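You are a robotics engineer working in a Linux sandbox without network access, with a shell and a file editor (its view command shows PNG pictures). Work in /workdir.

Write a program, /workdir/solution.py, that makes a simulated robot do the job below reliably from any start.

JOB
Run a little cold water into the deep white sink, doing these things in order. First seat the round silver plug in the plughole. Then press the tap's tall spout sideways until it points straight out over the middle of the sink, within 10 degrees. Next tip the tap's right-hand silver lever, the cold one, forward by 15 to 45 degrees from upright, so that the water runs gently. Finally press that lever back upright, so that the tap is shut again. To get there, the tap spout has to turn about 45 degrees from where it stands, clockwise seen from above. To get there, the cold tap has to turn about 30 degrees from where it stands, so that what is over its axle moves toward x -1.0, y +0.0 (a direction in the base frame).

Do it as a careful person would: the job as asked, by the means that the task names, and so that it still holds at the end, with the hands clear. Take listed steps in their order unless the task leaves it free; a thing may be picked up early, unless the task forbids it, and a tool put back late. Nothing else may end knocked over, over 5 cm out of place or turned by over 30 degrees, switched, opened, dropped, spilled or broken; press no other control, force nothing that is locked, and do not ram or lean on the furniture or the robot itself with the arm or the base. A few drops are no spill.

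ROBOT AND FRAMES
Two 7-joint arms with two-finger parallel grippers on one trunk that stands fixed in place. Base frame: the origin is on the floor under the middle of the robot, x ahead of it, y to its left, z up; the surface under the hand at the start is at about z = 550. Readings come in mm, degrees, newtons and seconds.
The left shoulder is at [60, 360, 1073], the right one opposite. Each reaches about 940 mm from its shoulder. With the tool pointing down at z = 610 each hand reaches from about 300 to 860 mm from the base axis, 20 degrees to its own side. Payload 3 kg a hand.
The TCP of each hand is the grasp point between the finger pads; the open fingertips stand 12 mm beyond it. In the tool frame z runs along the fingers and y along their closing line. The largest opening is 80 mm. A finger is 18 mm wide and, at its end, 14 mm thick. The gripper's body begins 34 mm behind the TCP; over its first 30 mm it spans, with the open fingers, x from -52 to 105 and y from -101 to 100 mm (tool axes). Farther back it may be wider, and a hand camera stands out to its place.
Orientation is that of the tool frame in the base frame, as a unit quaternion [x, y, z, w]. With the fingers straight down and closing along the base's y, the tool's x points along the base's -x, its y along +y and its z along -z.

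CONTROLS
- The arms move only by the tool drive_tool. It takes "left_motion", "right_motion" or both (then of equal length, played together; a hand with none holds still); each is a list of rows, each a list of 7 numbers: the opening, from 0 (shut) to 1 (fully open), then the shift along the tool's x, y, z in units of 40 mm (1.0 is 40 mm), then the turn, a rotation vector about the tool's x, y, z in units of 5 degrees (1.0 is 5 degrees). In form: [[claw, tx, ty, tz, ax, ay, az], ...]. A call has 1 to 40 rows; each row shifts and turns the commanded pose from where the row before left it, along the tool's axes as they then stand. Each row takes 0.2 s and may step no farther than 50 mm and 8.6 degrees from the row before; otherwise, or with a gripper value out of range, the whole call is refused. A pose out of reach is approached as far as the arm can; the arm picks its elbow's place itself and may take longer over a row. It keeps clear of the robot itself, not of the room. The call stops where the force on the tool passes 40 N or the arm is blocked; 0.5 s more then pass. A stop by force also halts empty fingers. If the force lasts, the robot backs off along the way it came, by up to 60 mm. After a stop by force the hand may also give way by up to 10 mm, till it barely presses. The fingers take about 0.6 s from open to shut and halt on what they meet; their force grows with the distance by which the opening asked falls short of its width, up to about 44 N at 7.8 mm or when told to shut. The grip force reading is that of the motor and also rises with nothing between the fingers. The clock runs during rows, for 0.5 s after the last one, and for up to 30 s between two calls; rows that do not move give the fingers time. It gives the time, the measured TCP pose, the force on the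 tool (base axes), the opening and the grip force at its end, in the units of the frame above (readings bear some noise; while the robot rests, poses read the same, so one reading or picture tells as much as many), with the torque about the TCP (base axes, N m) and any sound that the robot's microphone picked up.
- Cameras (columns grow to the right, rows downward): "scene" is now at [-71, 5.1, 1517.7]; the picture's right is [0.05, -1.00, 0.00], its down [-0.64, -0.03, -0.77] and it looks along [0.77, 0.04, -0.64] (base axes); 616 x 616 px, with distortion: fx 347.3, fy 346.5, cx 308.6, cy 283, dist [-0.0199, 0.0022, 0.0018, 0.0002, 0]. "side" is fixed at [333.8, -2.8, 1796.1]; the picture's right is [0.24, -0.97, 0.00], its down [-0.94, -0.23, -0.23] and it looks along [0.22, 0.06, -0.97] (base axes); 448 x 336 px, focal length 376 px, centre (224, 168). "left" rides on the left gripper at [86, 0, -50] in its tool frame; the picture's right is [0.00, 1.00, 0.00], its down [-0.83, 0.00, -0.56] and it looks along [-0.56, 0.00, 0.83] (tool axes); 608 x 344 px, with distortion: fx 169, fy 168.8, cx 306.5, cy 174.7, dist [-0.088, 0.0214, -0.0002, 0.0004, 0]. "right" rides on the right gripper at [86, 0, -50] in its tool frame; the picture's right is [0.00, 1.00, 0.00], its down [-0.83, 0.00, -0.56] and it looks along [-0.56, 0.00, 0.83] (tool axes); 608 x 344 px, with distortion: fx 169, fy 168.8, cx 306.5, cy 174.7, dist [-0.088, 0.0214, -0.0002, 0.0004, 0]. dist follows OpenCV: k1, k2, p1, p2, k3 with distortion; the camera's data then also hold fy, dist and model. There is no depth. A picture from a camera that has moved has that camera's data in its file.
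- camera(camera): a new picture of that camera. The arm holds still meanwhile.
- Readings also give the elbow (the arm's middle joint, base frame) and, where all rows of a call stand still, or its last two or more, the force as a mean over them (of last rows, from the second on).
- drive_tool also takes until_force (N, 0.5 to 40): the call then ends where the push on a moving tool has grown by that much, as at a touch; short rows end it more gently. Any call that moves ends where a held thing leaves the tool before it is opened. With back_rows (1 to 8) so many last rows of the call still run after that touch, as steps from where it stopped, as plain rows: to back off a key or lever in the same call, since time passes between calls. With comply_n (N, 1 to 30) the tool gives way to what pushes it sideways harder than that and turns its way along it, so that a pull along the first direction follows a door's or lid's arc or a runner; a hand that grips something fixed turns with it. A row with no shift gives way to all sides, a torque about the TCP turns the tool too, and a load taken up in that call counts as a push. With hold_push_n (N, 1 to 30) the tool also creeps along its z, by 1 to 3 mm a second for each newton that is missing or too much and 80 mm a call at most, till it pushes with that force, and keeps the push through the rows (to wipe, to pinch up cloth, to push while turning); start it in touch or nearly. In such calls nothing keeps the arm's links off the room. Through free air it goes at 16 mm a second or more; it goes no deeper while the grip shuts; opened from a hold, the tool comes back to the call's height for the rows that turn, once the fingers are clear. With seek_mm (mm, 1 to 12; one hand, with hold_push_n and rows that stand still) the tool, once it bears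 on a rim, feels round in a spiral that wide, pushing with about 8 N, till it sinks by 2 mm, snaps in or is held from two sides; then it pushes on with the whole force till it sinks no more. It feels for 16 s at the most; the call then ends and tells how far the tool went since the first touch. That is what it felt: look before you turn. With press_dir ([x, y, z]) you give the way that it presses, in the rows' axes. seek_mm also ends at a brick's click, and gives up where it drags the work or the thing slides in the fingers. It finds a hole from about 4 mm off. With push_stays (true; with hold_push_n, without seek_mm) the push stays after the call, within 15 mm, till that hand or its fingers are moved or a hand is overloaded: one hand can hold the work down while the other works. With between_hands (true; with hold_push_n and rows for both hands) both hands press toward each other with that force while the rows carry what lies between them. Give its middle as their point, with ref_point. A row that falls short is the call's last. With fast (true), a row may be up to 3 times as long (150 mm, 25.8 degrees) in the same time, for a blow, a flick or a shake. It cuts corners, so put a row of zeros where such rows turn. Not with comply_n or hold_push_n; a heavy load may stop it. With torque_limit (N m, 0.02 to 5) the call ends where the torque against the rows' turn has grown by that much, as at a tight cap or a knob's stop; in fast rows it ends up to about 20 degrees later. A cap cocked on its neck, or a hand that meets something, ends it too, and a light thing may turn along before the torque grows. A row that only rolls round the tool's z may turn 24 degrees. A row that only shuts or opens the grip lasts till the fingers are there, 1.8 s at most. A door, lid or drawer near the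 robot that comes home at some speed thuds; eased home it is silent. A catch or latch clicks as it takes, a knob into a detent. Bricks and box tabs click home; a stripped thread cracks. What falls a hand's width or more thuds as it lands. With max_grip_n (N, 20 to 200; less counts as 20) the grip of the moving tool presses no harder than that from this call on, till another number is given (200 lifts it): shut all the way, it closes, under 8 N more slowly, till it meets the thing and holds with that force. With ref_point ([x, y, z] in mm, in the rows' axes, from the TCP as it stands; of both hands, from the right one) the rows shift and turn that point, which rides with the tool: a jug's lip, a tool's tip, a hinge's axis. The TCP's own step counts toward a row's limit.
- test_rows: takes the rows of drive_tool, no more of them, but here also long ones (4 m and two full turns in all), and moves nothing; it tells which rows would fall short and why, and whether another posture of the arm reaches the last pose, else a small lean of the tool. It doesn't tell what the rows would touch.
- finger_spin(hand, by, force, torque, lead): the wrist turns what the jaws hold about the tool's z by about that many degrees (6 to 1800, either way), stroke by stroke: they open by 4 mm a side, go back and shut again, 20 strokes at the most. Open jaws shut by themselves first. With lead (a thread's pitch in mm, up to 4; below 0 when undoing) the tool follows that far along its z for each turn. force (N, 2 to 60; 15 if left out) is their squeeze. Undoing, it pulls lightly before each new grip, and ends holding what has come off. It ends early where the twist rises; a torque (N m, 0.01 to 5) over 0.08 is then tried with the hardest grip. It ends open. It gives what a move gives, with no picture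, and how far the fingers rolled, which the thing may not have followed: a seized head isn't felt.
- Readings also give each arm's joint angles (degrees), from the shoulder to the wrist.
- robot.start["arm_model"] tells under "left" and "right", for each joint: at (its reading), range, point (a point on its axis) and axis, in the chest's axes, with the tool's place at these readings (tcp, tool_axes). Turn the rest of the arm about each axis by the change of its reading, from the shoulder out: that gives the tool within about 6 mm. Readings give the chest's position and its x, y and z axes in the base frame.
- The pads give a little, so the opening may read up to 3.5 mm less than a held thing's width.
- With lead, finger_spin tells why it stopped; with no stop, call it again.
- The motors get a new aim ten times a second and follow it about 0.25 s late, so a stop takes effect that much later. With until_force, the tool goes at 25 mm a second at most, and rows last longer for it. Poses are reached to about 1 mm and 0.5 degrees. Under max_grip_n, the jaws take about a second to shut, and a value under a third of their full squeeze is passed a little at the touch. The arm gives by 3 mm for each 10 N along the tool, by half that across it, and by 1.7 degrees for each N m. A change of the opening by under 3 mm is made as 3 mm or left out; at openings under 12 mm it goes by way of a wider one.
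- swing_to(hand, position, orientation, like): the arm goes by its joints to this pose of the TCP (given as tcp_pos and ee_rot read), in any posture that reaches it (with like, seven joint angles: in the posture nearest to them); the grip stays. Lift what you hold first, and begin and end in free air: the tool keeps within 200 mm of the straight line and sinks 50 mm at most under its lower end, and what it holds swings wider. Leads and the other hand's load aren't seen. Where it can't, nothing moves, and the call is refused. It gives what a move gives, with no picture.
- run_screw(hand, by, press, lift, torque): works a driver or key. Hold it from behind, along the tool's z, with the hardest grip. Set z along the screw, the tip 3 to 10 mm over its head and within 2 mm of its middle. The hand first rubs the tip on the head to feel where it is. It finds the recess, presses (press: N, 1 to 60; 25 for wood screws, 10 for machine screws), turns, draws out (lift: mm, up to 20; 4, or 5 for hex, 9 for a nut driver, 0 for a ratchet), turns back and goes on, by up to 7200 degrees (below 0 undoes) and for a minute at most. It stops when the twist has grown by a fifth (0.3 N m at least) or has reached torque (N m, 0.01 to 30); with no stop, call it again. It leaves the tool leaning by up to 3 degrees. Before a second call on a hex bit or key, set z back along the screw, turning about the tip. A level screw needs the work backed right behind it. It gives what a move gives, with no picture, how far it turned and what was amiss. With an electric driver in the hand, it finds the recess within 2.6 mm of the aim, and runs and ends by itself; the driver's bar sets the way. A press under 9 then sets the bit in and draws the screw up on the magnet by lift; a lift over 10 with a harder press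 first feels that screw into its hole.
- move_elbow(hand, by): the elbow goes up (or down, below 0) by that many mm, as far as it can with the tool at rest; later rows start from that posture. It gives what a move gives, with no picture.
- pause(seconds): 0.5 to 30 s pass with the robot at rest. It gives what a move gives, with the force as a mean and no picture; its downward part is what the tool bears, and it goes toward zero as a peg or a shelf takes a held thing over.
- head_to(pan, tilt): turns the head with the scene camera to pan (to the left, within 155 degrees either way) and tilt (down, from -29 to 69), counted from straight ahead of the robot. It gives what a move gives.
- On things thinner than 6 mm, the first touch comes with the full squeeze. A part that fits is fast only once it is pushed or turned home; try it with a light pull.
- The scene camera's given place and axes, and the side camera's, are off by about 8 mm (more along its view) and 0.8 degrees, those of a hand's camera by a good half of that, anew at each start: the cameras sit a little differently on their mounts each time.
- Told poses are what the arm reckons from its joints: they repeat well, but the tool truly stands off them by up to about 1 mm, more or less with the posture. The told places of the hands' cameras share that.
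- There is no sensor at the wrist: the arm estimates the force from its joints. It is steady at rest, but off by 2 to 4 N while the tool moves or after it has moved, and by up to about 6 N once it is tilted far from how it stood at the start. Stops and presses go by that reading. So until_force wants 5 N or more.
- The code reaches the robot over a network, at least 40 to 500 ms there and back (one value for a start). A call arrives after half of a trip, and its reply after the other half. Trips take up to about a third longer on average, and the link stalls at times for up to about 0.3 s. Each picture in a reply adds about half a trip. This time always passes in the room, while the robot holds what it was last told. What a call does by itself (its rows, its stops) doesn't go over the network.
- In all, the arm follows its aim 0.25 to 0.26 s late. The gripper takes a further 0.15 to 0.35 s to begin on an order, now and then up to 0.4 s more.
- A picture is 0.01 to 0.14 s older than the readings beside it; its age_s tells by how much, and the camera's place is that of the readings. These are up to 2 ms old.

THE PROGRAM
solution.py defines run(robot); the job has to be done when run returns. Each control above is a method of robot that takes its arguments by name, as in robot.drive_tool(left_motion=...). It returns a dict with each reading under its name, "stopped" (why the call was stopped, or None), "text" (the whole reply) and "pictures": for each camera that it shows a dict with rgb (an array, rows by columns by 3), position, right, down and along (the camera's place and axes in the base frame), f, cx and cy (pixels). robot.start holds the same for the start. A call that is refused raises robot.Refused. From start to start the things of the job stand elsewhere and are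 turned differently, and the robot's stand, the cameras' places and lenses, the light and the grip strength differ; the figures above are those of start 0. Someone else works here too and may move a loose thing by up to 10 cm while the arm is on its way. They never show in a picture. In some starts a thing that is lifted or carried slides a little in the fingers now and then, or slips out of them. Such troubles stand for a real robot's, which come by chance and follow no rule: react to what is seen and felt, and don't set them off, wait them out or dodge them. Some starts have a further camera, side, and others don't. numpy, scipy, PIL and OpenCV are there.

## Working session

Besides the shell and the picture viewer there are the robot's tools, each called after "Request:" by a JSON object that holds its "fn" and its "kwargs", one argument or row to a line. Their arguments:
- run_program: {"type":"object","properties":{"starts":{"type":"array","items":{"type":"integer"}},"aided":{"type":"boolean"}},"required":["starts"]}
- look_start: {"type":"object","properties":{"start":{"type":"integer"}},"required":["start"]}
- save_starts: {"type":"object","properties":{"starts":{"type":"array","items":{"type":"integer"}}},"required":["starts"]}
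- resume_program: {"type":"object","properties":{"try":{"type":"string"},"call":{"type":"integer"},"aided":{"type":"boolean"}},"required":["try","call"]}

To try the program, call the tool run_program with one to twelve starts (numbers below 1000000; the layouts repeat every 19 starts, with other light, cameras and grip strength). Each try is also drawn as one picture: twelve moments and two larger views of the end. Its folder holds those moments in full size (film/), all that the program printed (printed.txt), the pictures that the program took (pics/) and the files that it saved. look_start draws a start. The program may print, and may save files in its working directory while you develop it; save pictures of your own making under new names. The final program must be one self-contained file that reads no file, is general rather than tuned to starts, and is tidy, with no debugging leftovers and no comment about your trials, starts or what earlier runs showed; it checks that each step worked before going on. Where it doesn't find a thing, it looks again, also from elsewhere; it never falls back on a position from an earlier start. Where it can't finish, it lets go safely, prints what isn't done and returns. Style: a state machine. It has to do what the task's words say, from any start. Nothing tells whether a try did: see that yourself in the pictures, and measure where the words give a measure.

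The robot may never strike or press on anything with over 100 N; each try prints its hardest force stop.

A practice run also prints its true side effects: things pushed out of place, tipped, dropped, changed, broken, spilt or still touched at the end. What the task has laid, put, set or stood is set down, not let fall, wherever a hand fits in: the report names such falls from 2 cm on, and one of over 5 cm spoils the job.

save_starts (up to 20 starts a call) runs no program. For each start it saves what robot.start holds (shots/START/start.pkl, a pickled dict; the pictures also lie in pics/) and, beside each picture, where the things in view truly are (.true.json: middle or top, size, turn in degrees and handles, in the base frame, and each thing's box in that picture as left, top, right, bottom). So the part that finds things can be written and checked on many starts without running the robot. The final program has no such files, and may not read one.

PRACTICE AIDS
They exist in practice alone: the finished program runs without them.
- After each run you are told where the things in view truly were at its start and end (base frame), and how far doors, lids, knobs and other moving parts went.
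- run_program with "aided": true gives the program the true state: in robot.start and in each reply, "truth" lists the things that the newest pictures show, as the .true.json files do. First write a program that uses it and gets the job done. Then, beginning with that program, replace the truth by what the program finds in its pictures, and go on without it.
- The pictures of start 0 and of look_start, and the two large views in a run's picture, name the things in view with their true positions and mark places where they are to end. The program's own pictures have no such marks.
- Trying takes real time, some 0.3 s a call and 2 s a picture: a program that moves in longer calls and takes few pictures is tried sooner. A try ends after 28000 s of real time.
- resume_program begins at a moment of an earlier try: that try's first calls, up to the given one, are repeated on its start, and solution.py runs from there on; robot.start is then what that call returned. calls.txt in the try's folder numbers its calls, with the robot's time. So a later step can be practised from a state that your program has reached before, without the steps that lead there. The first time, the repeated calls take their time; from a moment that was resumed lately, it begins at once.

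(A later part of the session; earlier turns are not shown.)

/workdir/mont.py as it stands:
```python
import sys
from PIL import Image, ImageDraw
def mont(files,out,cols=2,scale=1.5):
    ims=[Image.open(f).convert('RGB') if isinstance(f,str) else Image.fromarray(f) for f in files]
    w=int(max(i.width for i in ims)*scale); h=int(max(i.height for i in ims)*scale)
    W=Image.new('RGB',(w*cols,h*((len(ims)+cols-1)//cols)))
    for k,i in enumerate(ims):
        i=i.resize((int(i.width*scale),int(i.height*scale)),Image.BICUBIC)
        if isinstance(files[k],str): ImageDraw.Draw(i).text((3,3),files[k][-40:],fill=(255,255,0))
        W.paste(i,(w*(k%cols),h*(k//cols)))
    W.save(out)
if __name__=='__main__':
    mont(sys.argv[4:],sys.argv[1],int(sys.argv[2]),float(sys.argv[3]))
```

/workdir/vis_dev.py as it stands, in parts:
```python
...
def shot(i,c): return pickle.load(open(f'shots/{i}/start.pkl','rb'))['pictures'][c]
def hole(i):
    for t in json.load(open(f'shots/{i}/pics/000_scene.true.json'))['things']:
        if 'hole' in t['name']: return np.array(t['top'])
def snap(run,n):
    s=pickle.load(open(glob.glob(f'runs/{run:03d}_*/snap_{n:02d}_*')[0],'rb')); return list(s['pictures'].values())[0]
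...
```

View /workdir/start0/pics/000_scene.png

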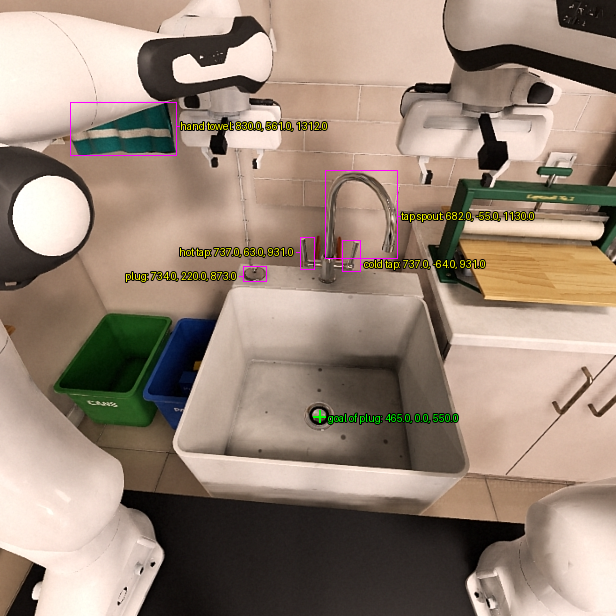

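```bash
cd /workdir && cat runs/004_start0/printed.txt | cut -c1-260 | head -50; cat runs/005_start0/printed.txt | cut -c1-260 | head -60; cat shots/0/pics/000_scene.true.json
```

```text
right go [ 400 -330 1250] t 1.8 p [399.1, -329.5, 1249.2] F [-0.6, 1.6, 0.1] op 80.0 0.0 q [9.2, -38.4, -2.8, 128.1, -1.6, 90.2, 6.9] el [-70.1, -385.1, 1372.0] stop None pics []
left go [734. 220. 933.] t 5.0 p [733.6, 220.5, 933.3] F [-0.9, -1.1, 0.9] op 48.0 0.0 q [7.6, 32.7, 4.9, 92.7, -3.2, 55.0, 13.6] el [297.2, 320.9, 1295.1] stop None pics []
   truth [('plug', [734.0, 220.0, 873.0], 0), ('tap spout', 45.0, None), ('cold tap', -0.0, None)]
left go [734. 220. 883.] t 7.7 p [734.3, 219.8, 883.1] F [-0.5, -1.2, 0.9] op 48.0 0.1 q [7.9, 36.7, 4.5, 94.0, -3.7, 49.1, 14.0] el [312.0, 318.1, 1277.0] stop None pics []
   truth [('plug', [734.0, 220.0, 873.0], 0), ('tap spout', 45.0, None), ('cold tap', -0.0, None)]
left grip 0 t 10.3 p [734.1, 219.9, 882.9] F [-0.4, -0.9, 0.9] op 19.8 43.4 q [7.9, 36.7, 4.5, 94.0, -3.8, 49.1, 14.0] el [312.0, 318.1, 1277.0] stop None pics []
   truth [('plug', [734.0, 219.0, 874.0], 0), ('tap spout', 45.0, None), ('cold tap', -0.0, None)]
left go [734. 220. 943.] t 13.0 p [733.9, 219.4, 942.3] F [0.1, -0.5, -0.3] op 19.8 44.4 q [7.7, 32.0, 4.9, 92.4, -3.1, 55.8, 13.6] el [294.0, 320.8, 1297.9] stop None pics []
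   truth [('plug', [734.0, 219.0, 933.0], 0), ('tap spout', 45.0, None), ('cold tap', -0.0, None)]
left go [465.   0. 750.] t 17.8 p [465.9, 0.3, 751.0] F [-1.3, -1.3, 1.2] op 19.8 43.9 q [31.9, 34.2, 8.2, 125.7, -13.1, 20.8, 51.0] el [262.0, 220.8, 1288.0] stop None pics []
   truth [('plug', [465.0, -1.0, 742.0], 0), ('tap spout', 45.0, None), ('cold tap', -0.0, None)]
left go [465.   0. 650.] t 20.0 p [464.4, -0.6, 650.6] F [-1.1, -0.2, 1.6] op 19.8 43.9 q [35.4, 49.6, 4.1, 118.3, -14.8, 12.5, 52.6] el [296.0, 185.0, 1215.2] stop None pics []
   truth [('plug', [464.0, -1.0, 641.0], 0), ('tap spout', 45.0, None), ('cold tap', -0.0, None)]
left go [465.   0. 595.] t 22.1 p [465.1, -0.0, 594.9] F [-0.9, -1.8, 1.1] op 19.8 44.3 q [36.7, 58.6, 2.8, 112.2, -14.7, 9.5, 52.6] el [308.1, 170.0, 1167.0] stop None pics []
   truth [('plug', [464.0, -1.0, 585.0], 0), ('tap spout', 45.0, None), ('cold tap', -0.0, None)]
left go [465.   0. 555.] t 26.9 p [465.1, -0.8, 574.4] F [-0.1, -2.7, 1.2] op 19.8 43.8 q [37.1, 62.0, 2.5, 109.5, -14.5, 8.8, 52.5] el [311.0, 166.0, 1148.9] stop stopped in row 16 (left hand): the force on the tool changed by as much as was asked; the comman
time_s: 26.9
left_tcp_pos: [465.1, -0.8, 574.4]
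left_ee_rot: [0.0, 1.0, 0.0, 0.0]
left_wrist_force: [-0.1, -2.7, 1.2]
left_ft_torque: [0.08, -0.39, -0.02]
left_opening: 19.8
left_grip_force: 43.8
left_joint angles: [37.1, 62.0, 2.5, 109.5, -14.5, 8.8, 52.5]
left_elbow: [311.0, 166.0, 1148.9]
right_tcp_pos: [400.0, -329.8, 1249.9]
right_ee_rot: [0.0, 1.0, 0.0, 0.0]
right_wrist_force: [0.1, -0.2, 0.0]
right_ft_torque: [-0.16, -0.03, -0.06]
right_opening: 80.0
right_grip_force: 0.0
right_joint angles: [9.2, -38.2, -2.8, 127.9, -1.7, 90.3, 7.0]
right_elbow: [-69.0, -385.0, 1372.1]
left joints allow a turn about the tool's z of: [290.0, -120.0]
chest position: [-0.0, 0.0, 1073.0]
chest axes: [[1.0, 0.0, 0.0], [0.0, 1.0, 0.0], [0.0, 0.0, 1.0]]
head pan, tilt: [3.1, 39.9]
stopped in row 16 (left hand): the force on the tool changed by as much as was asked; the commanded pose now lies on the row's line, as far along as the tool got
   truth [('plug', [465.0, -2.0, 565.0], 0), ('tap spout', 45.0, None), ('cold tap', -0.0, None)]
left push 10 t 29.7 p [465.2, -0.8, 574.3] F [-2.9, -2.0, 9.7] op 19.8 44.1 q [37.0, 62.0, 2.5, 109.5, -14.5, 8.8, 52.4] el [312.0, 166.0, 1147.9] stop None pics []
['chest axes: [[1.0, 0.0, 0.0001], [0.0, 1.0, 0.0], [-0.0001, 0.0, 1.0]]', 'head pan, tilt: [3.1, 39.9]']
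left push 20 t 31.9 p [465.4, -1.2, 573.1] F [-3.6, 1.0, 19.1] op 19.8 44.0 q [37.3, 62.3, 2.2, 109.3, -14.4, 8.7, 52.7] el [310.8, 165.0, 1146.9] stop None pics []
['chest axes: [[1.0, 0.0, 0.0003], [0.0, 1.0, 0.0], [-0.0003, 0.0, 1.0]]', 'head pan, tilt: [3.1, 39.9]']
left push 28 t 34.2 p [465.5, -1.2, 573.0] F [-6.3, 3.4, 27.3] op 19.8 43.9 q [37.2, 62.3, 2.3, 109.3, -14.4, 8.5, 52.5] el [310.8, 165.0, 1146.9] stop None pics []
['chest axes: [[1.0, 0.0, 0.0005], [0.0, 1.0, -0.0001], [-0.0005, 0.0001, 1.0]]', 'head pan, tilt: [3.1, 39.9]']
   truth [('plug', [465.0, -2.0, 563.0], 0), ('tap spout', 45.0, None), ('cold tap', -0.0, None)]
left grip 0.6 t 37.6 p [465.4, -1.1, 573.1] F [-0.8, -1.7, 2.9] op 47.7 0.2 q [37.3, 62.2, 2.3, 109.4, -14.3, 8.5, 52.5] el [310.8, 165.0, 1146.9] stop None pics []
   truth [('plug', [465.0, -2.0, 564.0], 0), ('tap spout', 45.0, None), ('cold tap', -0.0, None)]
left go [465.   0. 630.] t 39.7 p [464.4, 0.7, 619.5] F [-0.4, -0.5, 0.3] op 47.7 0.0 q [36.0, 54.5, 3.5, 115.3, -14.0, 10.7, 51.7] el [304.1, 176.9, 1189.1] stop None pics []
   truth [('plug', [465.0, -2.0, 564.0], 0), ('tap spout', 45.0, None), ('cold tap', -0.0, None)]
right go [ 606.4 -208.3 1287.4] t 48.1 p [605.6, -208.6, 1288.3] F [-0.2, -0.5, -0.6] op 0.0 33.9 q [29.1, -17.6, -15.7, 118.0, 21.2, 46.2, -42.7] stop None []
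   truth 1 right [('plug', [465.0, -2.0, 564.0]), ('tap spout', 45.0), ('cold tap', -0.0)]
   truth 2 scene [('plug', [465.0, -2.0, 564.0]), ('tap spout', 45.0), ('cold tap', -0.0)]
right go [ 665.5 -149.2 1187.8] t 51.4 p [665.4, -148.8, 1187.4] F [0.3, -0.3, -1.4] op 0.0 33.7 q [32.7, -2.5, -15.2, 116.8, 31.9, 33.0, -49.5] stop None []
   truth 3 right [('plug', [465.0, -2.0, 564.0]), ('tap spout', 45.0), ('cold tap', -0.0)]
right go [ 646.4 -130.2 1187.8] t 54.5 p [646.5, -129.8, 1187.4] F [1.8, -0.4, -1.2] op 0.0 34.0 q [33.5, -4.6, -13.5, 119.5, 29.7, 31.5, -46.1] stop None []
   truth 4 right [('plug', [465.0, -2.0, 564.0]), ('tap spout', 45.0), ('cold tap', -0.0)]
right go [ 601.3  -82.1 1187.8] t 59.1 p [602.1, -82.2, 1188.0] F [2.6, 0.0, -0.8] op 0.0 33.5 q [24.7, -9.1, 2.3, 127.0, -9.2, 22.7, 13.4] stop None []
   truth 5 right [('plug', [465.0, -2.0, 564.0]), ('tap spout', 22.5), ('cold tap', -0.0)]
   truth 6 scene [('plug', [465.0, -2.0, 564.0]), ('tap spout', 22.5), ('cold tap', -0.0)]
right go [ 580.9  -28.  1187.8] t 64.2 p [581.1, -27.2, 1187.1] F [1.2, 1.2, -2.0] op 0.0 34.2 q [19.8, -5.6, 15.6, 119.1, -35.3, 37.6, 58.7] stop None []
   truth 7 right [('plug', [465.0, -2.0, 564.0]), ('tap spout', 1.0), ('cold tap', -0.0)]
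right go [ 516.7  -60.  1264.4] t 66.6 p [517.1, -60.9, 1264.2] F [3.1, 0.9, -0.1] op 0.0 34.0 q [22.1, -20.4, 14.1, 123.6, -25.3, 45.8, 49.7] stop None []
   truth 8 right [('plug', [465.0, -2.0, 564.0]), ('tap spout', 1.0), ('cold tap', -0.0)]
   truth 9 scene [('plug', [465.0, -2.0, 564.0]), ('tap spout', 1.0), ('cold tap', -0.0)]
right go [ 692.4 -157.9 1066.7] t 71.4 p [693.2, -157.0, 1068.0] F [2.4, 1.0, -0.8] op 0.0 34.4 q [61.6, 17.1, -53.3, 113.5, 75.5, 48.5, -119.5] stop None []
   truth 10 right [('plug', [465.0, -2.0, 564.0]), ('tap spout', 1.0), ('cold tap', -0.0)]
   truth 11 scene [('plug', [465.0, -2.0, 564.0]), ('tap spout', 1.0), ('cold tap', -0.0)]
right go [ 718.1 -109.5 1015.5] t 74.4 p [717.9, -111.1, 1014.6] F [3.4, -0.7, -0.4] op 0.0 33.8 q [58.4, 28.7, -48.2, 107.0, 85.6, 48.9, -121.9] stop None []
   truth 12 right [('plug', [465.0, -2.0, 564.0]), ('tap spout', 1.0), ('cold tap', -0.0)]
right go [769. -74. 978.] t 77.2 p [770.5, -78.5, 980.8] F [4.0, -8.2, 3.7] op 0.0 34.0 q [51.3, 40.9, -42.7, 93.2, 89.3, 50.5, -118.7] stop None []
   truth 13 right [('plug', [465.0, -2.0, 564.0]), ('tap spout', 1.0), ('cold tap', 0.2)]
right go [757. -74. 978.] t 79.8 p [756.1, -70.0, 976.3] F [2.4, -4.9, 1.5] op 0.0 33.4 q [54.1, 40.0, -43.8, 95.9, 90.4, 49.5, -119.7] stop None []
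   truth 14 right [('plug', [465.0, -2.0, 564.0]), ('tap spout', 1.0), ('cold tap', 12.9)]
right go [747. -74. 978.] t 82.4 p [746.8, -72.8, 977.2] F [3.8, -0.9, 0.1] op 0.0 33.7 q [55.2, 38.2, -44.0, 98.4, 90.3, 48.6, -120.7] stop None []
   truth 15 right [('plug', [465.0, -2.0, 564.0]), ('tap spout', 1.0), ('cold tap', 18.7)]
right go [737. -74. 978.] t 85.0 p [736.5, -74.0, 977.8] F [3.4, 0.6, -0.5] op 0.0 33.9 q [55.9, 36.4, -44.0, 100.6, 90.1, 48.3, -121.9] stop None []
   truth 16 right [('plug', [465.0, -2.0, 564.0]), ('tap spout', 1.0), ('cold tap', 24.0)]
right go [723. -74. 978.] t 87.7 p [723.6, -75.2, 977.9] F [4.3, -1.3, 0.2] op 0.0 34.2 q [57.2, 34.1, -43.9, 103.8, 90.9, 46.7, -123.5] stop None []
   truth 17 right [('plug', [465.0, -2.0, 564.0]), ('tap spout', 1.0), ('cold tap', 30.5)]
time_s: 87.7
left_tcp_pos: [400.0, 298.2, 1100.6]
left_ee_rot: [0.0, 1.0, 0.002, -0.001]
left_wrist_force: [-0.5, -1.2, 0.8]
left_ft_torque: [0.1, -0.23, -0.04]
left_opening: 47.7
left_grip_force: 0.1
left_joint angles: [14.7, -38.0, -3.9, 149.6, -2.8, 68.6, 12.8]
left_elbow: [-64.0, 397.9, 1373.1]
right_tcp_pos: [723.6, -75.2, 977.9]
right_ee_rot: [-0.601, 0.691, 0.143, 0.374]
right_wrist_force: [4.3, -1.3, 0.2]
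right_ft_torque: [-0.11, 0.08, 0.26]
right_opening: 0.0
right_grip_force: 34.2
right_joint angles: [57.2, 34.1, -43.9, 103.8, 90.9, 46.7, -123.5]
right_elbow: [231.1, -201.0, 1301.0]
right joints allow a turn about the tool's z of: [240.0, -80.0]
chest position: [-0.0, -0.1, 1073.0]
chest axes: [[1.0, 0.0, 0.0], [0.0, 1.0, 0.0001], [0.0, -0.0001, 1.0]]
head pan, tilt: [3.1, 39.9]
right go [ 718.1 -109.5 1015.5] t 90.3 p [716.8, -107.6, 1015.0] F [2.5, -0.1, -2.2] op 0.0 34.5 q [58.9, 28.5, -48.2, 107.3, 86.1, 48.2, -122.0] stop None []
   truth 18 right [('plug', [465.0, -2.0, 564.0]), ('tap spout', 1.0), ('cold tap', 30.6)]
   truth 19 scene [('plug', [465.0, -2.0, 564.0]), ('tap spout', 1.0), ('cold tap', 30.6)]
   truth 20 side [('plug', [465.0, -2.0, 564.0]), ('tap spout', 1.0), ('cold tap', 30.6)]
right go [665. -74. 972.] t 94.8 p [664.7, -75.2, 972.3] F [1.5, -1.9, -1.3] op 0.0 33.8 q [64.3, 26.0, -45.8, 115.5, 92.3, 41.7, -128.1] stop None []
   truth 21 right [('plug', [465.0, -2.0, 564.0]), ('tap spout', 1.0), ('cold tap', 30.6)]
right go [702. -74. 978.] t 99.0 p [701.6, -73.3, 979.2] F [-2.2, -0.3, 0.5] op 0.0 34.1 q [60.3, 30.8, -44.8, 108.2, 90.9, 44.6, -124.4] stop None []
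   truth 22 right [('plug', [465.0, -2.0, 564.0]), ('tap spout', 1.0), ('cold tap', 11.7)]
right go [727. -74. 978.] t 105.8 p [715.1, -73.0, 979.6] F [-4.7, -0.5, -0.3] op 0.0 34.0 q [58.4, 32.9, -44.2, 105.3, 90.3, 45.8, -123.1] stop stopped in row 26 (right hand): the force on the tool changed by as mu []
{"time_s": 0.0, "things": [{"name": "plug", "centre": [734.0, 220.0, 873.0], "size": [68.0, 68.0, 27.0], "yaw": -90.0, "tilt": 0, "foot_top_z": [860.0, 887.0], "handles": [[734.0, 220.0, 882.0]], "box": [243, 266, 266, 281]}, {"name": "deep sink plug hole", "top": [465.0, 0.0, 550.0], "size": [24.0, 24.0], "yaw": -90.0}, {"name": "tap spout", "centre": [682.0, -55.0, 1130.0], "handles": [[603.0, -135.0, 1093.0]], "moves": "turns", "axis": [0.0, 0.0, 1.0], "pivot": [737.0, 0.0, 950.0], "now": 45.0, "shut_open": [0.0, 60.0], "box": [325, 170, 397, 258]}, {"name": "cold tap", "centre": [737.0, -64.0, 931.0], "handles": [[737.0, -72.0, 975.0]], "moves": "turns", "axis": [0.0, -1.0, 0.0], "pivot": [737.0, -41.0, 910.0], "now": -0.0, "shut_open": [0.0, 85.0], "box": [342, 240, 360, 271]}, {"name": "hot tap", "centre": [737.0, 63.0, 931.0], "handles": [[737.0, 72.0, 975.0]], "moves": "turns", "axis": [0.0, -1.0, 0.0], "pivot": [737.0, 41.0, 910.0], "now": 0.0, "shut_open": [0.0, 85.0], "box": [300, 237, 314, 269]}, {"name": "hand towel", "centre": [830.0, 561.0, 1312.0], "corners": [[815.0, 418.0, 1195.0], [844.0, 418.0, 1414.0], [841.0, 702.0, 1295.0], [817.0, 698.0, 1409.0]], "top_z": 1433.0, "own_corners": [[821.0, 696.0, 1179.0], [815.0, 418.0, 1195.0], [848.0, 433.0, 1184.0], [835.0, 701.0, 1201.0]], "lies_open": 0.07, "box": [70, 102, 176, 155]}]}
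```

```bash
cd /workdir && python -c "
from vis_dev import *; from mont import mont
mont([shot(i,'scene')['rgb'] for i in (1,2,7,8,20,33)],'my/a.png',3,1)
mont([snap(4,n)['rgb'] for n in range(1,12)],'my/b.png',3,1)
"
```

```text
(no output)
```

View /workdir/my/a.png

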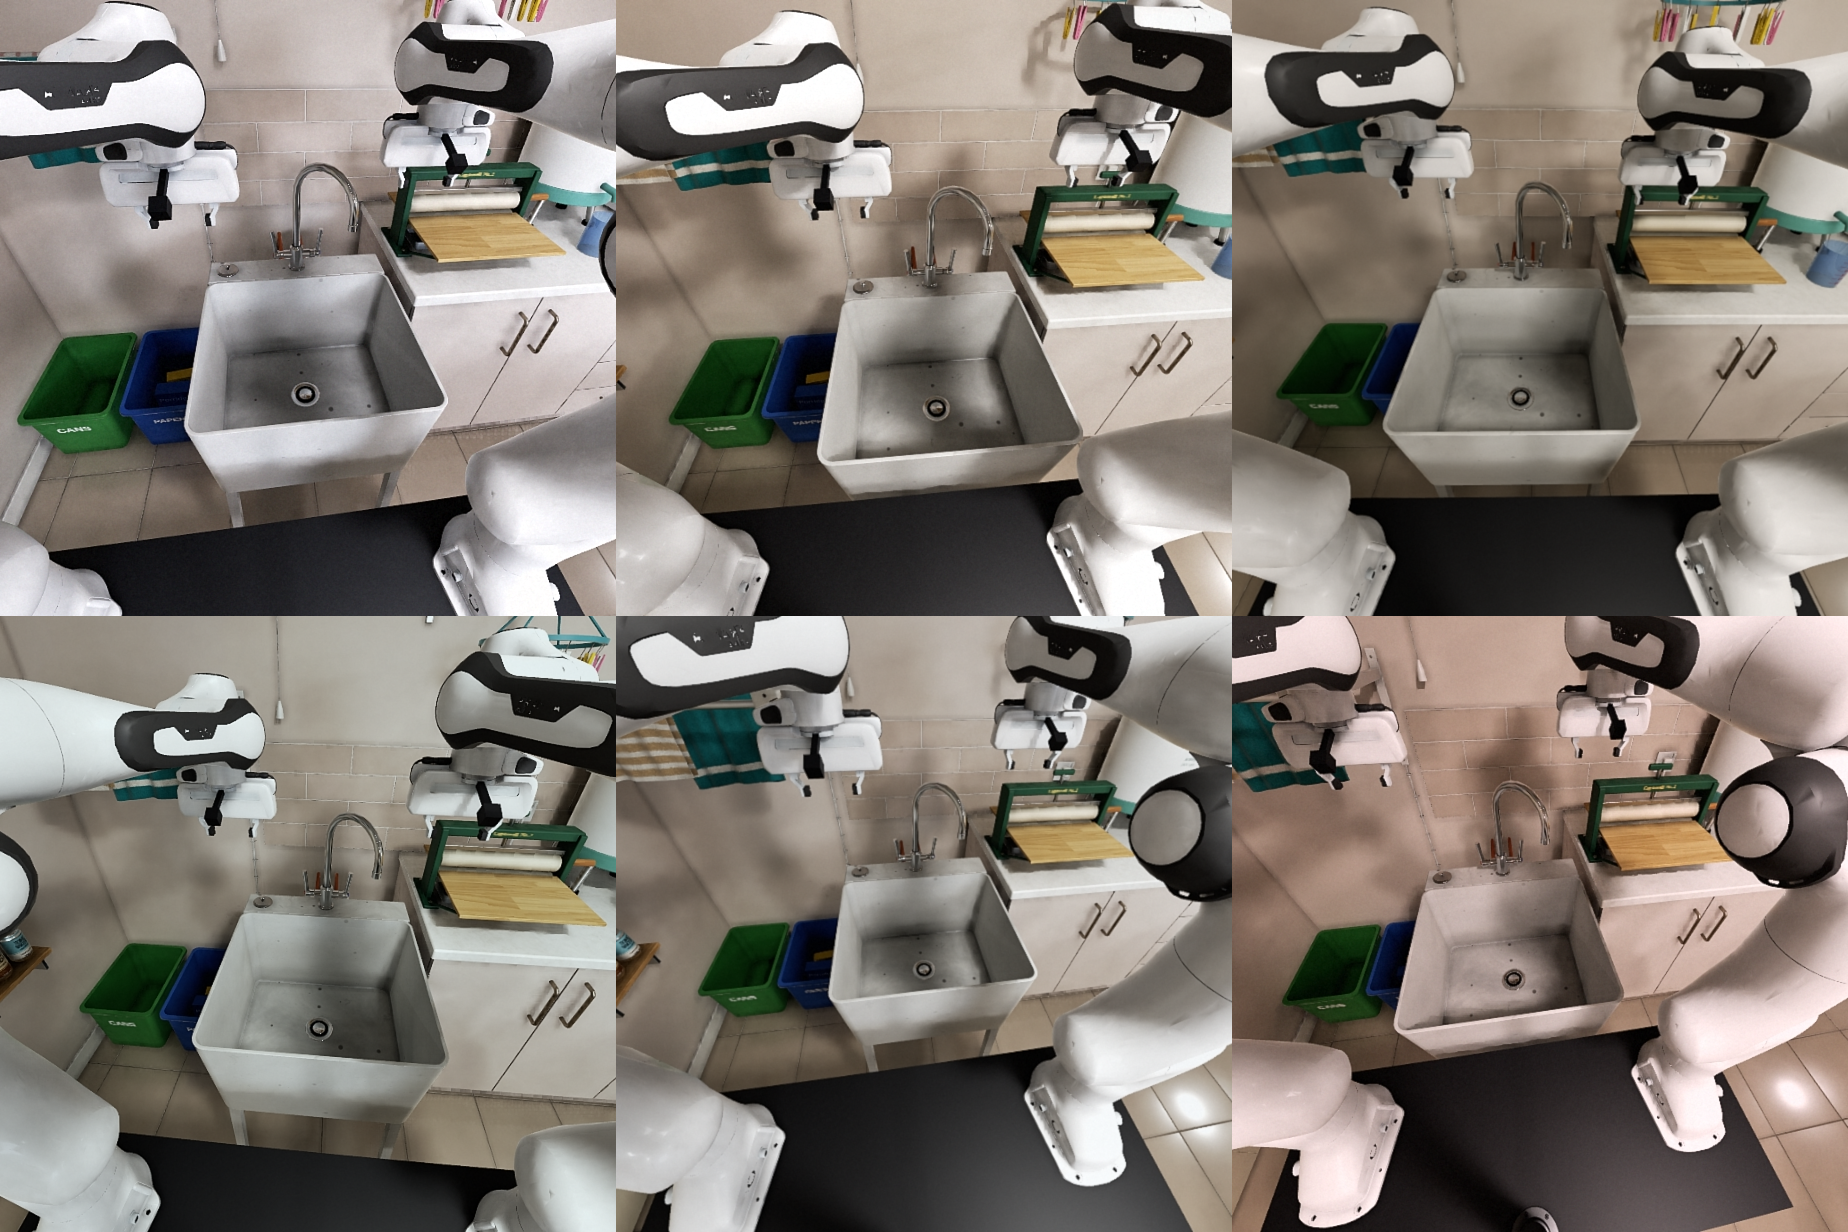

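View /workdir/my/b.png

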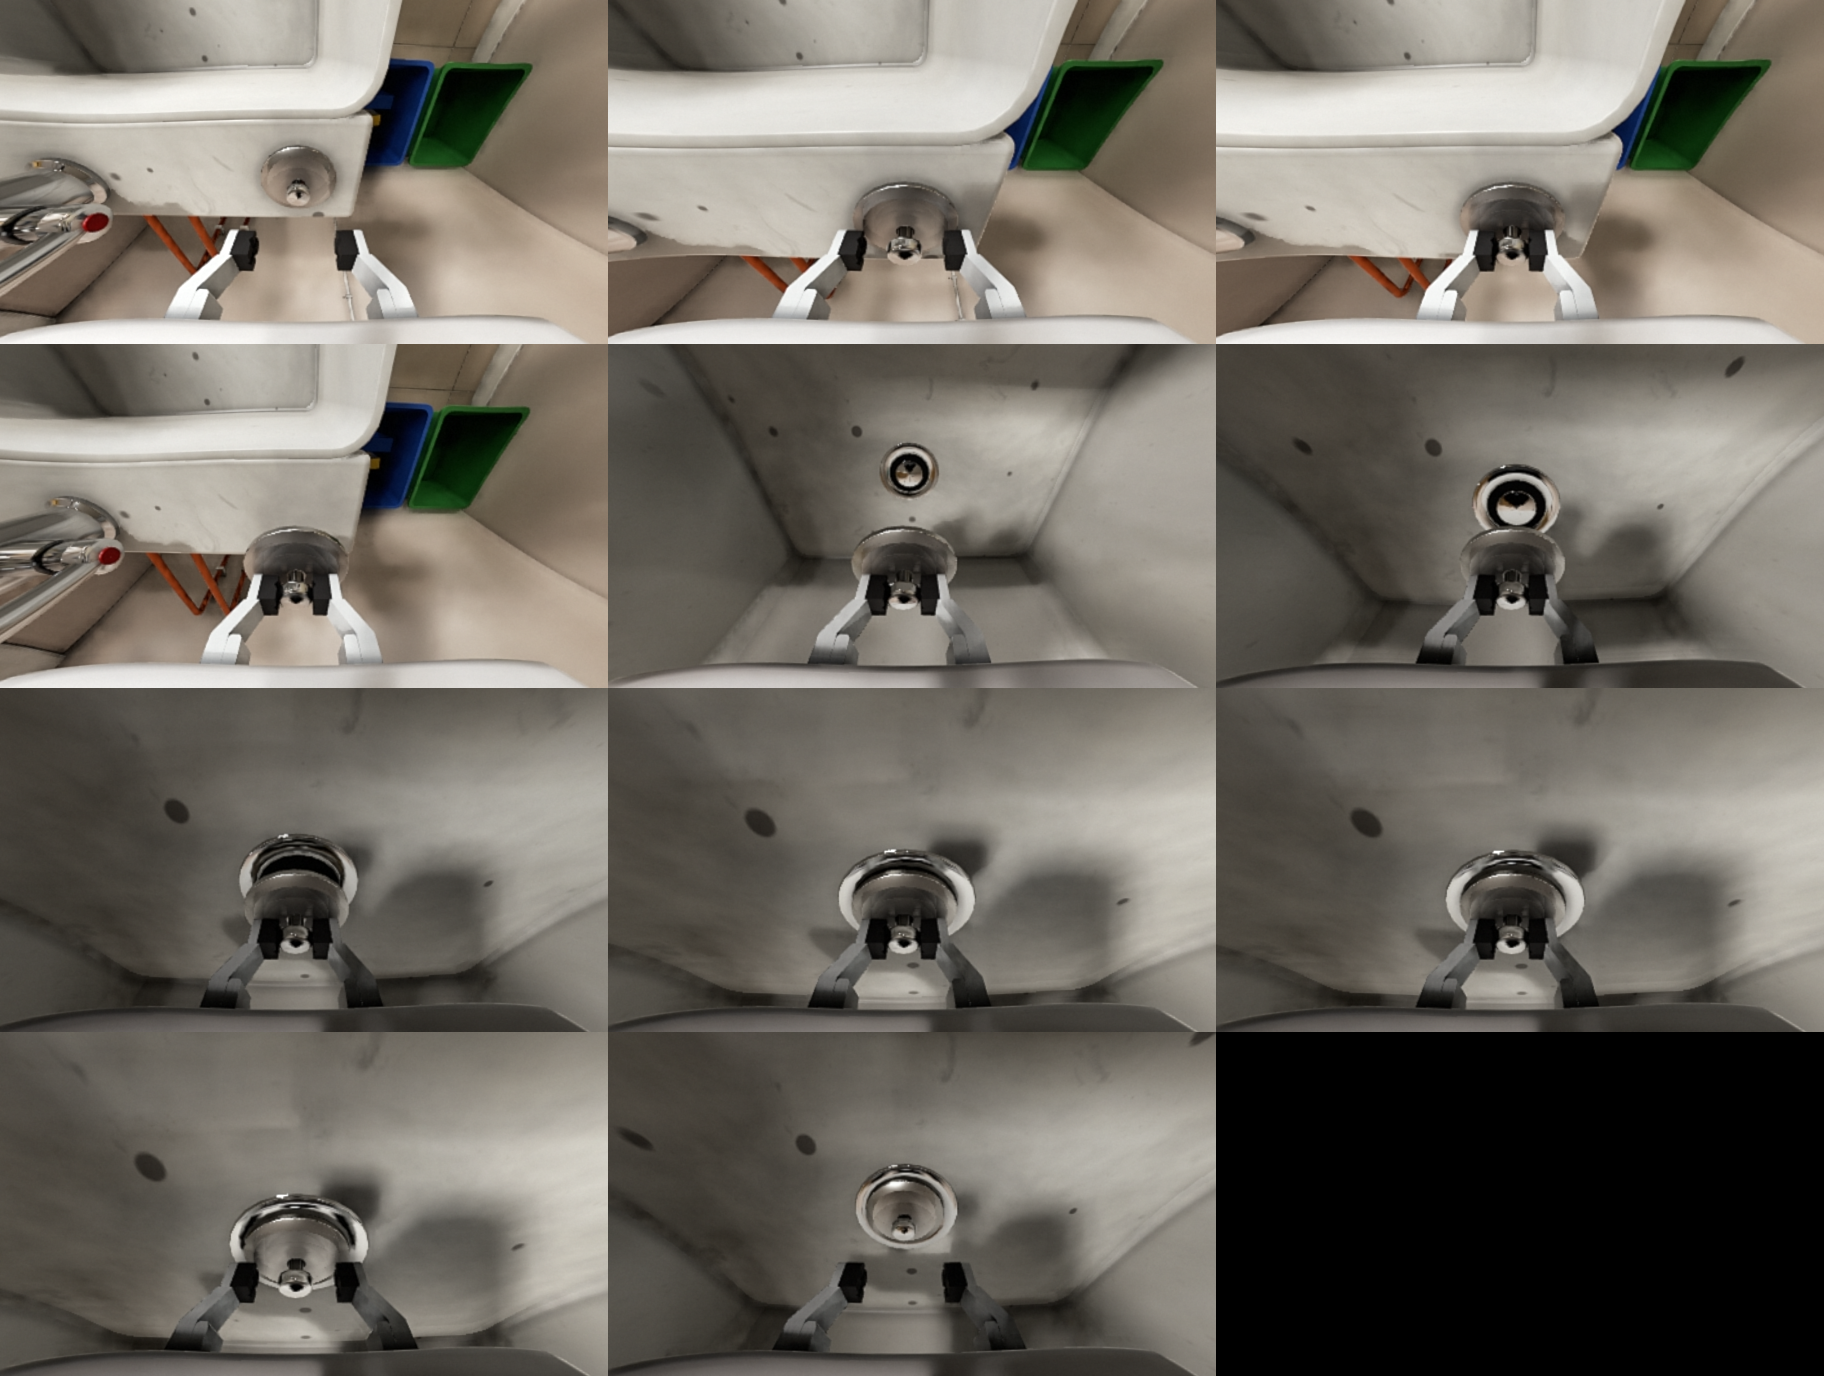

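```bash
mkdir -p /workdir/parts && cd /workdir && cp solution.py old_dev_solution.py && cat > parts/p1.py <<'EOF'
"""Runs a little cold water into the deep sink.

The left hand seats the plug; the right hand then presses the spout over the middle of the sink,
tips the cold lever forward and presses it back upright. Everything is found by fitting its outline
to the pictures. Lengths are in mm, angles in degrees. Once the sink is found, places are given in
the sink's frame: the origin is on the room's floor under the plughole, x runs from the sink's front
to its back, y to its left.
"""
import itertools
from collections import Counter

import cv2
import numpy as np
from scipy.spatial.transform import Rotation

X, Y, Z = np.eye(3)


class Trouble(Exception):
    """A step did not work."""


# ---------------------------------------------------------------- geometry

def unit(v):
    v = np.asarray(v, float)
    return v / np.linalg.norm(v, axis=-1, keepdims=True)


def distance(a, b):
    return float(np.linalg.norm(np.subtract(a, b)))


def turn(axis, degrees):
    """The rotation matrix about an axis; for an array of angles, one matrix each."""
    return Rotation.from_rotvec(np.radians(degrees)[..., None] * axis).as_matrix()


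def turn_between(a, b):
    """The rotation vector (degrees, in a's axes) that takes the axes a to the axes b."""
    return Rotation.from_matrix(a.T @ b).as_rotvec(degrees=True)


def tool_axes(fingers, closing):
    """Tool axes with the fingers along one direction, closing as nearly as may be along another."""
    z = unit(fingers)
    x = unit(np.cross(closing, z))
    return np.column_stack([x, np.cross(z, x), z])


DOWN = tool_axes(-Z, Y)


def circle(radius, height, count=32, span=(0, 360)):
    """Points and tangents of a level circle, or of a part of it."""
    a = np.radians(np.linspace(*span, count, endpoint=False))
    outward = np.column_stack([np.cos(a), np.sin(a), 0 * a])
    return radius * outward + height * Z, np.cross(Z, outward)


def line(start, end, count):
    """Points and tangents of a straight line."""
    return np.linspace(start, end, count), np.tile(unit(np.subtract(end, start)), (count, 1))


def joined(*curves):
    return tuple(np.concatenate(part) for part in zip(*curves))


def search(score, centre, span, step, keep=1):
    """Maximises score on a grid round centre, then refines the best places. Gives (place, score)."""
    def grid(middle, reach, pitch):
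        counts = np.round(reach / pitch).astype(int)
        return middle + pitch * np.array(list(itertools.product(*(range(-n, n + 1) for n in counts))))

    def scores(places):
        return np.concatenate([score(places[i:i + 2000]) for i in range(0, len(places), 2000)])

    span, step = np.broadcast_arrays(np.asarray(span, float), np.asarray(step, float), centre)[:2]
    coarse = grid(np.asarray(centre, float), span, step)
    values = scores(coarse)
    found = []
    for _ in range(keep):
        place = coarse[values.argmax()]
        values[(np.abs(coarse - place) <= 2.5 * step).all(1)] = -np.inf
        for pitch in (step / 2 ** k for k in range(1, 5)):
            near = grid(place, 2 * pitch * (span > 0), pitch)
            near_values = scores(near)
            place = near[near_values.argmax()]
        found.append((place, float(near_values.max())))
    return max(found, key=lambda fit: fit[1])


# ---------------------------------------------------------------- pictures

class View:
    """One picture, against which outlines in space can be tested."""

    def __init__(self, picture, eye, axes):
        self.eye, self.axes = eye, axes
        self.focal = picture['f'], picture.get('fy', picture['f'])
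        self.centre = picture['cx'], picture['cy']
        self.lens = picture.get('dist', (0, 0, 0, 0, 0))
        rgb = np.asarray(picture['rgb'], np.float32)
        self.tone = cv2.GaussianBlur(np.sqrt(rgb), (0, 0), 0.7)
        self.light = self.tone.max(2)
        gx, gy = (cv2.Sobel(self.tone, -1, *order, scale=1 / 8) for order in ((1, 0), (0, 1)))
        xx, yy, xy = (gx * gx).mean(2), (gy * gy).mean(2), (gx * gy).mean(2)
        slope = np.sqrt(xx + yy) + 1e-6
        self.grain = np.dstack([yy - xx, -2 * xy]) / (slope * (slope + 0.3))[..., None]

    def pixels(self, points):
        """Columns and rows at which points show; what the camera cannot see goes off the picture."""
        local = ((points - self.eye) @ self.axes).astype(np.float32)
        depth = np.maximum(local[..., 2], 1)
        x, y = np.clip(local[..., 0] / depth, -4, 4), np.clip(local[..., 1] / depth, -4, 4)
        k1, k2, p1, p2, k3 = map(float, self.lens)
        r2 = x * x + y * y
        gain = 1 + r2 * (k1 + r2 * (k2 + r2 * k3))
        column = self.centre[0] + self.focal[0] * (x * gain + 2 * p1 * x * y + p2 * (r2 + 2 * x * x))
        row = self.centre[1] + self.focal[1] * (y * gain + 2 * p2 * x * y + p1 * (r2 + 2 * y * y))
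        unseen = (local[..., 2] < 1) | (r2 > 6)
        return np.where(unseen, -9, column).astype(np.float32), row.astype(np.float32)

    def sample(self, image, points):
        column, row = (part.reshape(-1, part.shape[-1]) for part in self.pixels(points))
        values = cv2.remap(image, column, row, cv2.INTER_LINEAR)
        return values.reshape(points.shape[:-1] + image.shape[2:])

    def edges(self, points, tangents):
        """How well, from -1 to 1, an edge runs through each point along its tangent."""
        dx, dy = np.subtract(self.pixels(points + tangents), self.pixels(points))
        grain = self.sample(self.grain, points)
        return (grain[..., 0] * (dx * dx - dy * dy) + grain[..., 1] * 2 * dx * dy) / (dx * dx + dy * dy + 1e-9)

    def tube_edges(self, points, tangents, radius):
        """The same for both flanks of a tube with that centre line."""
        flank = unit(np.cross(tangents, points - self.eye)) * np.asarray(radius)[..., None]
        return (self.edges(points + flank, tangents) + self.edges(points - flank, tangents)) / 2


def camera_offset(picture, position, axes):
    """How far a hand's camera sits off its told place (tool axes), judged by the open black pads."""
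    told = np.column_stack([picture['right'], picture['down'], picture['along']])
    view = View(picture, (picture['position'] - position) @ axes, axes.T @ told)
    corners = np.array([[9.5, 41.1, 9.5], [9.5, 48.8, 9.5], [9.5, 48.8, -4.5], [-9.5, 48.8, -4.5], [-9.5, 41.1, -4.5]])
    points, tangents = joined(*(line(a + 0.15 * (b - a), b - 0.15 * (b - a), 6) for a, b in zip(corners, corners[1:])))
    outward = 0.7 * unit(np.cross(tangents, points - view.eye))
    points, outward = (np.vstack([part, part * [1, -1, 1]]) for part in (points, outward))

    def contrast(offsets):
        rim = points - offsets[:, None]
        return np.clip(view.sample(view.light, rim + outward) - view.sample(view.light, rim - outward), -3, 8).mean(1)

    offset, score = search(contrast, np.zeros(3), 15, 1.25)
    return offset if score > 2 else None
EOF
cat > ot.py <<'EOF'
import sys,pickle,glob,json,time,numpy as np,cv2
sys.path.insert(0,'parts')
from vis_dev import hole
from mont import mont
from scipy.spatial.transform import Rotation
def start(i): return pickle.load(open(f'shots/{i}/start.pkl','rb'))
def pose(s,h): return np.array(s[h+'_tcp_pos'],float),Rotation.from_quat(s[h+'_ee_rot']).as_matrix()
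def mkview(M,s,cam,off=None,H=(0,0,0)):
    p=s['pictures'][cam]; eye=np.array(p['position'],float)
    if off is not None: eye=eye+pose(s,cam)[1]@off
    return M.View(p,eye-[H[0],H[1],0],np.column_stack([p['right'],p['down'],p['along']]))
def snapd(run,n): return pickle.load(open(glob.glob(f'runs/{run:03d}_*/snap_{n:02d}_*')[0],'rb'))
def draw(v,pts,crop=None,k=3,col=(255,0,0),im=None):
    im=cv2.resize((v.tone**2).clip(0,255).astype(np.uint8),None,fx=k,fy=k,interpolation=cv2.INTER_CUBIC)
    c,r=v.pixels(np.asarray(pts,float))
    for a,b in zip(c.ravel(),r.ravel()): cv2.circle(im,(int((a+.5)*k),int((b+.5)*k)),1,col,-1)
    if crop:
        a,b=int(np.median(c)*k),int(np.median(r)*k); im=np.pad(im,((crop*4,)*2,(crop*4,)*2,(0,0)))[b+3*crop:b+5*crop,a+3*crop:a+5*crop]
    return im
EOF
cat > t3.py <<'EOF'
from ot import *
import p1 as M
off={}
t=time.time()
for i in range(39):
    s=start(i)
    for h in('left','right'): off[i,h]=M.camera_offset(s['pictures'][h],*pose(s,h))
print(time.time()-t,sum(v is None for v in off.values()),np.std(list(off.values()),0),off[0,'left'],off[0,'right'])
pickle.dump(off,open('my/off.pkl','wb'))
ims=[]
for z in(860,):
  for cam in('left','right'):
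    acc=0;cnt=0
    gx,gy=np.meshgrid(np.arange(360,-320,-1.),np.arange(320,-320,-1.),indexing='ij'); P=np.dstack([gx,gy,0*gx+z])
    for i in range(39):
        v=mkview(M,start(i),cam,off[i,cam],hole(i)); a=v.sample(v.tone,P); acc=acc+a; cnt=cnt+(a.sum(2,keepdims=True)>0)
    ims.append(((acc/np.maximum(cnt,1))**2).clip(0,255).astype(np.uint8))
mont(ims,'my/a.png',2,1.4)
mont([start(i)['pictures'][h]['rgb'] for i in(1,7,20) for h in('left','right')],'my/b.png',2,1.2)
EOF
python t3.py
```

```text
5.871174097061157 0 [3.77434414 2.97324502 5.64492293] [ 3.203125  7.03125  -1.328125] [  1.71875    0.546875 -10.546875]
```

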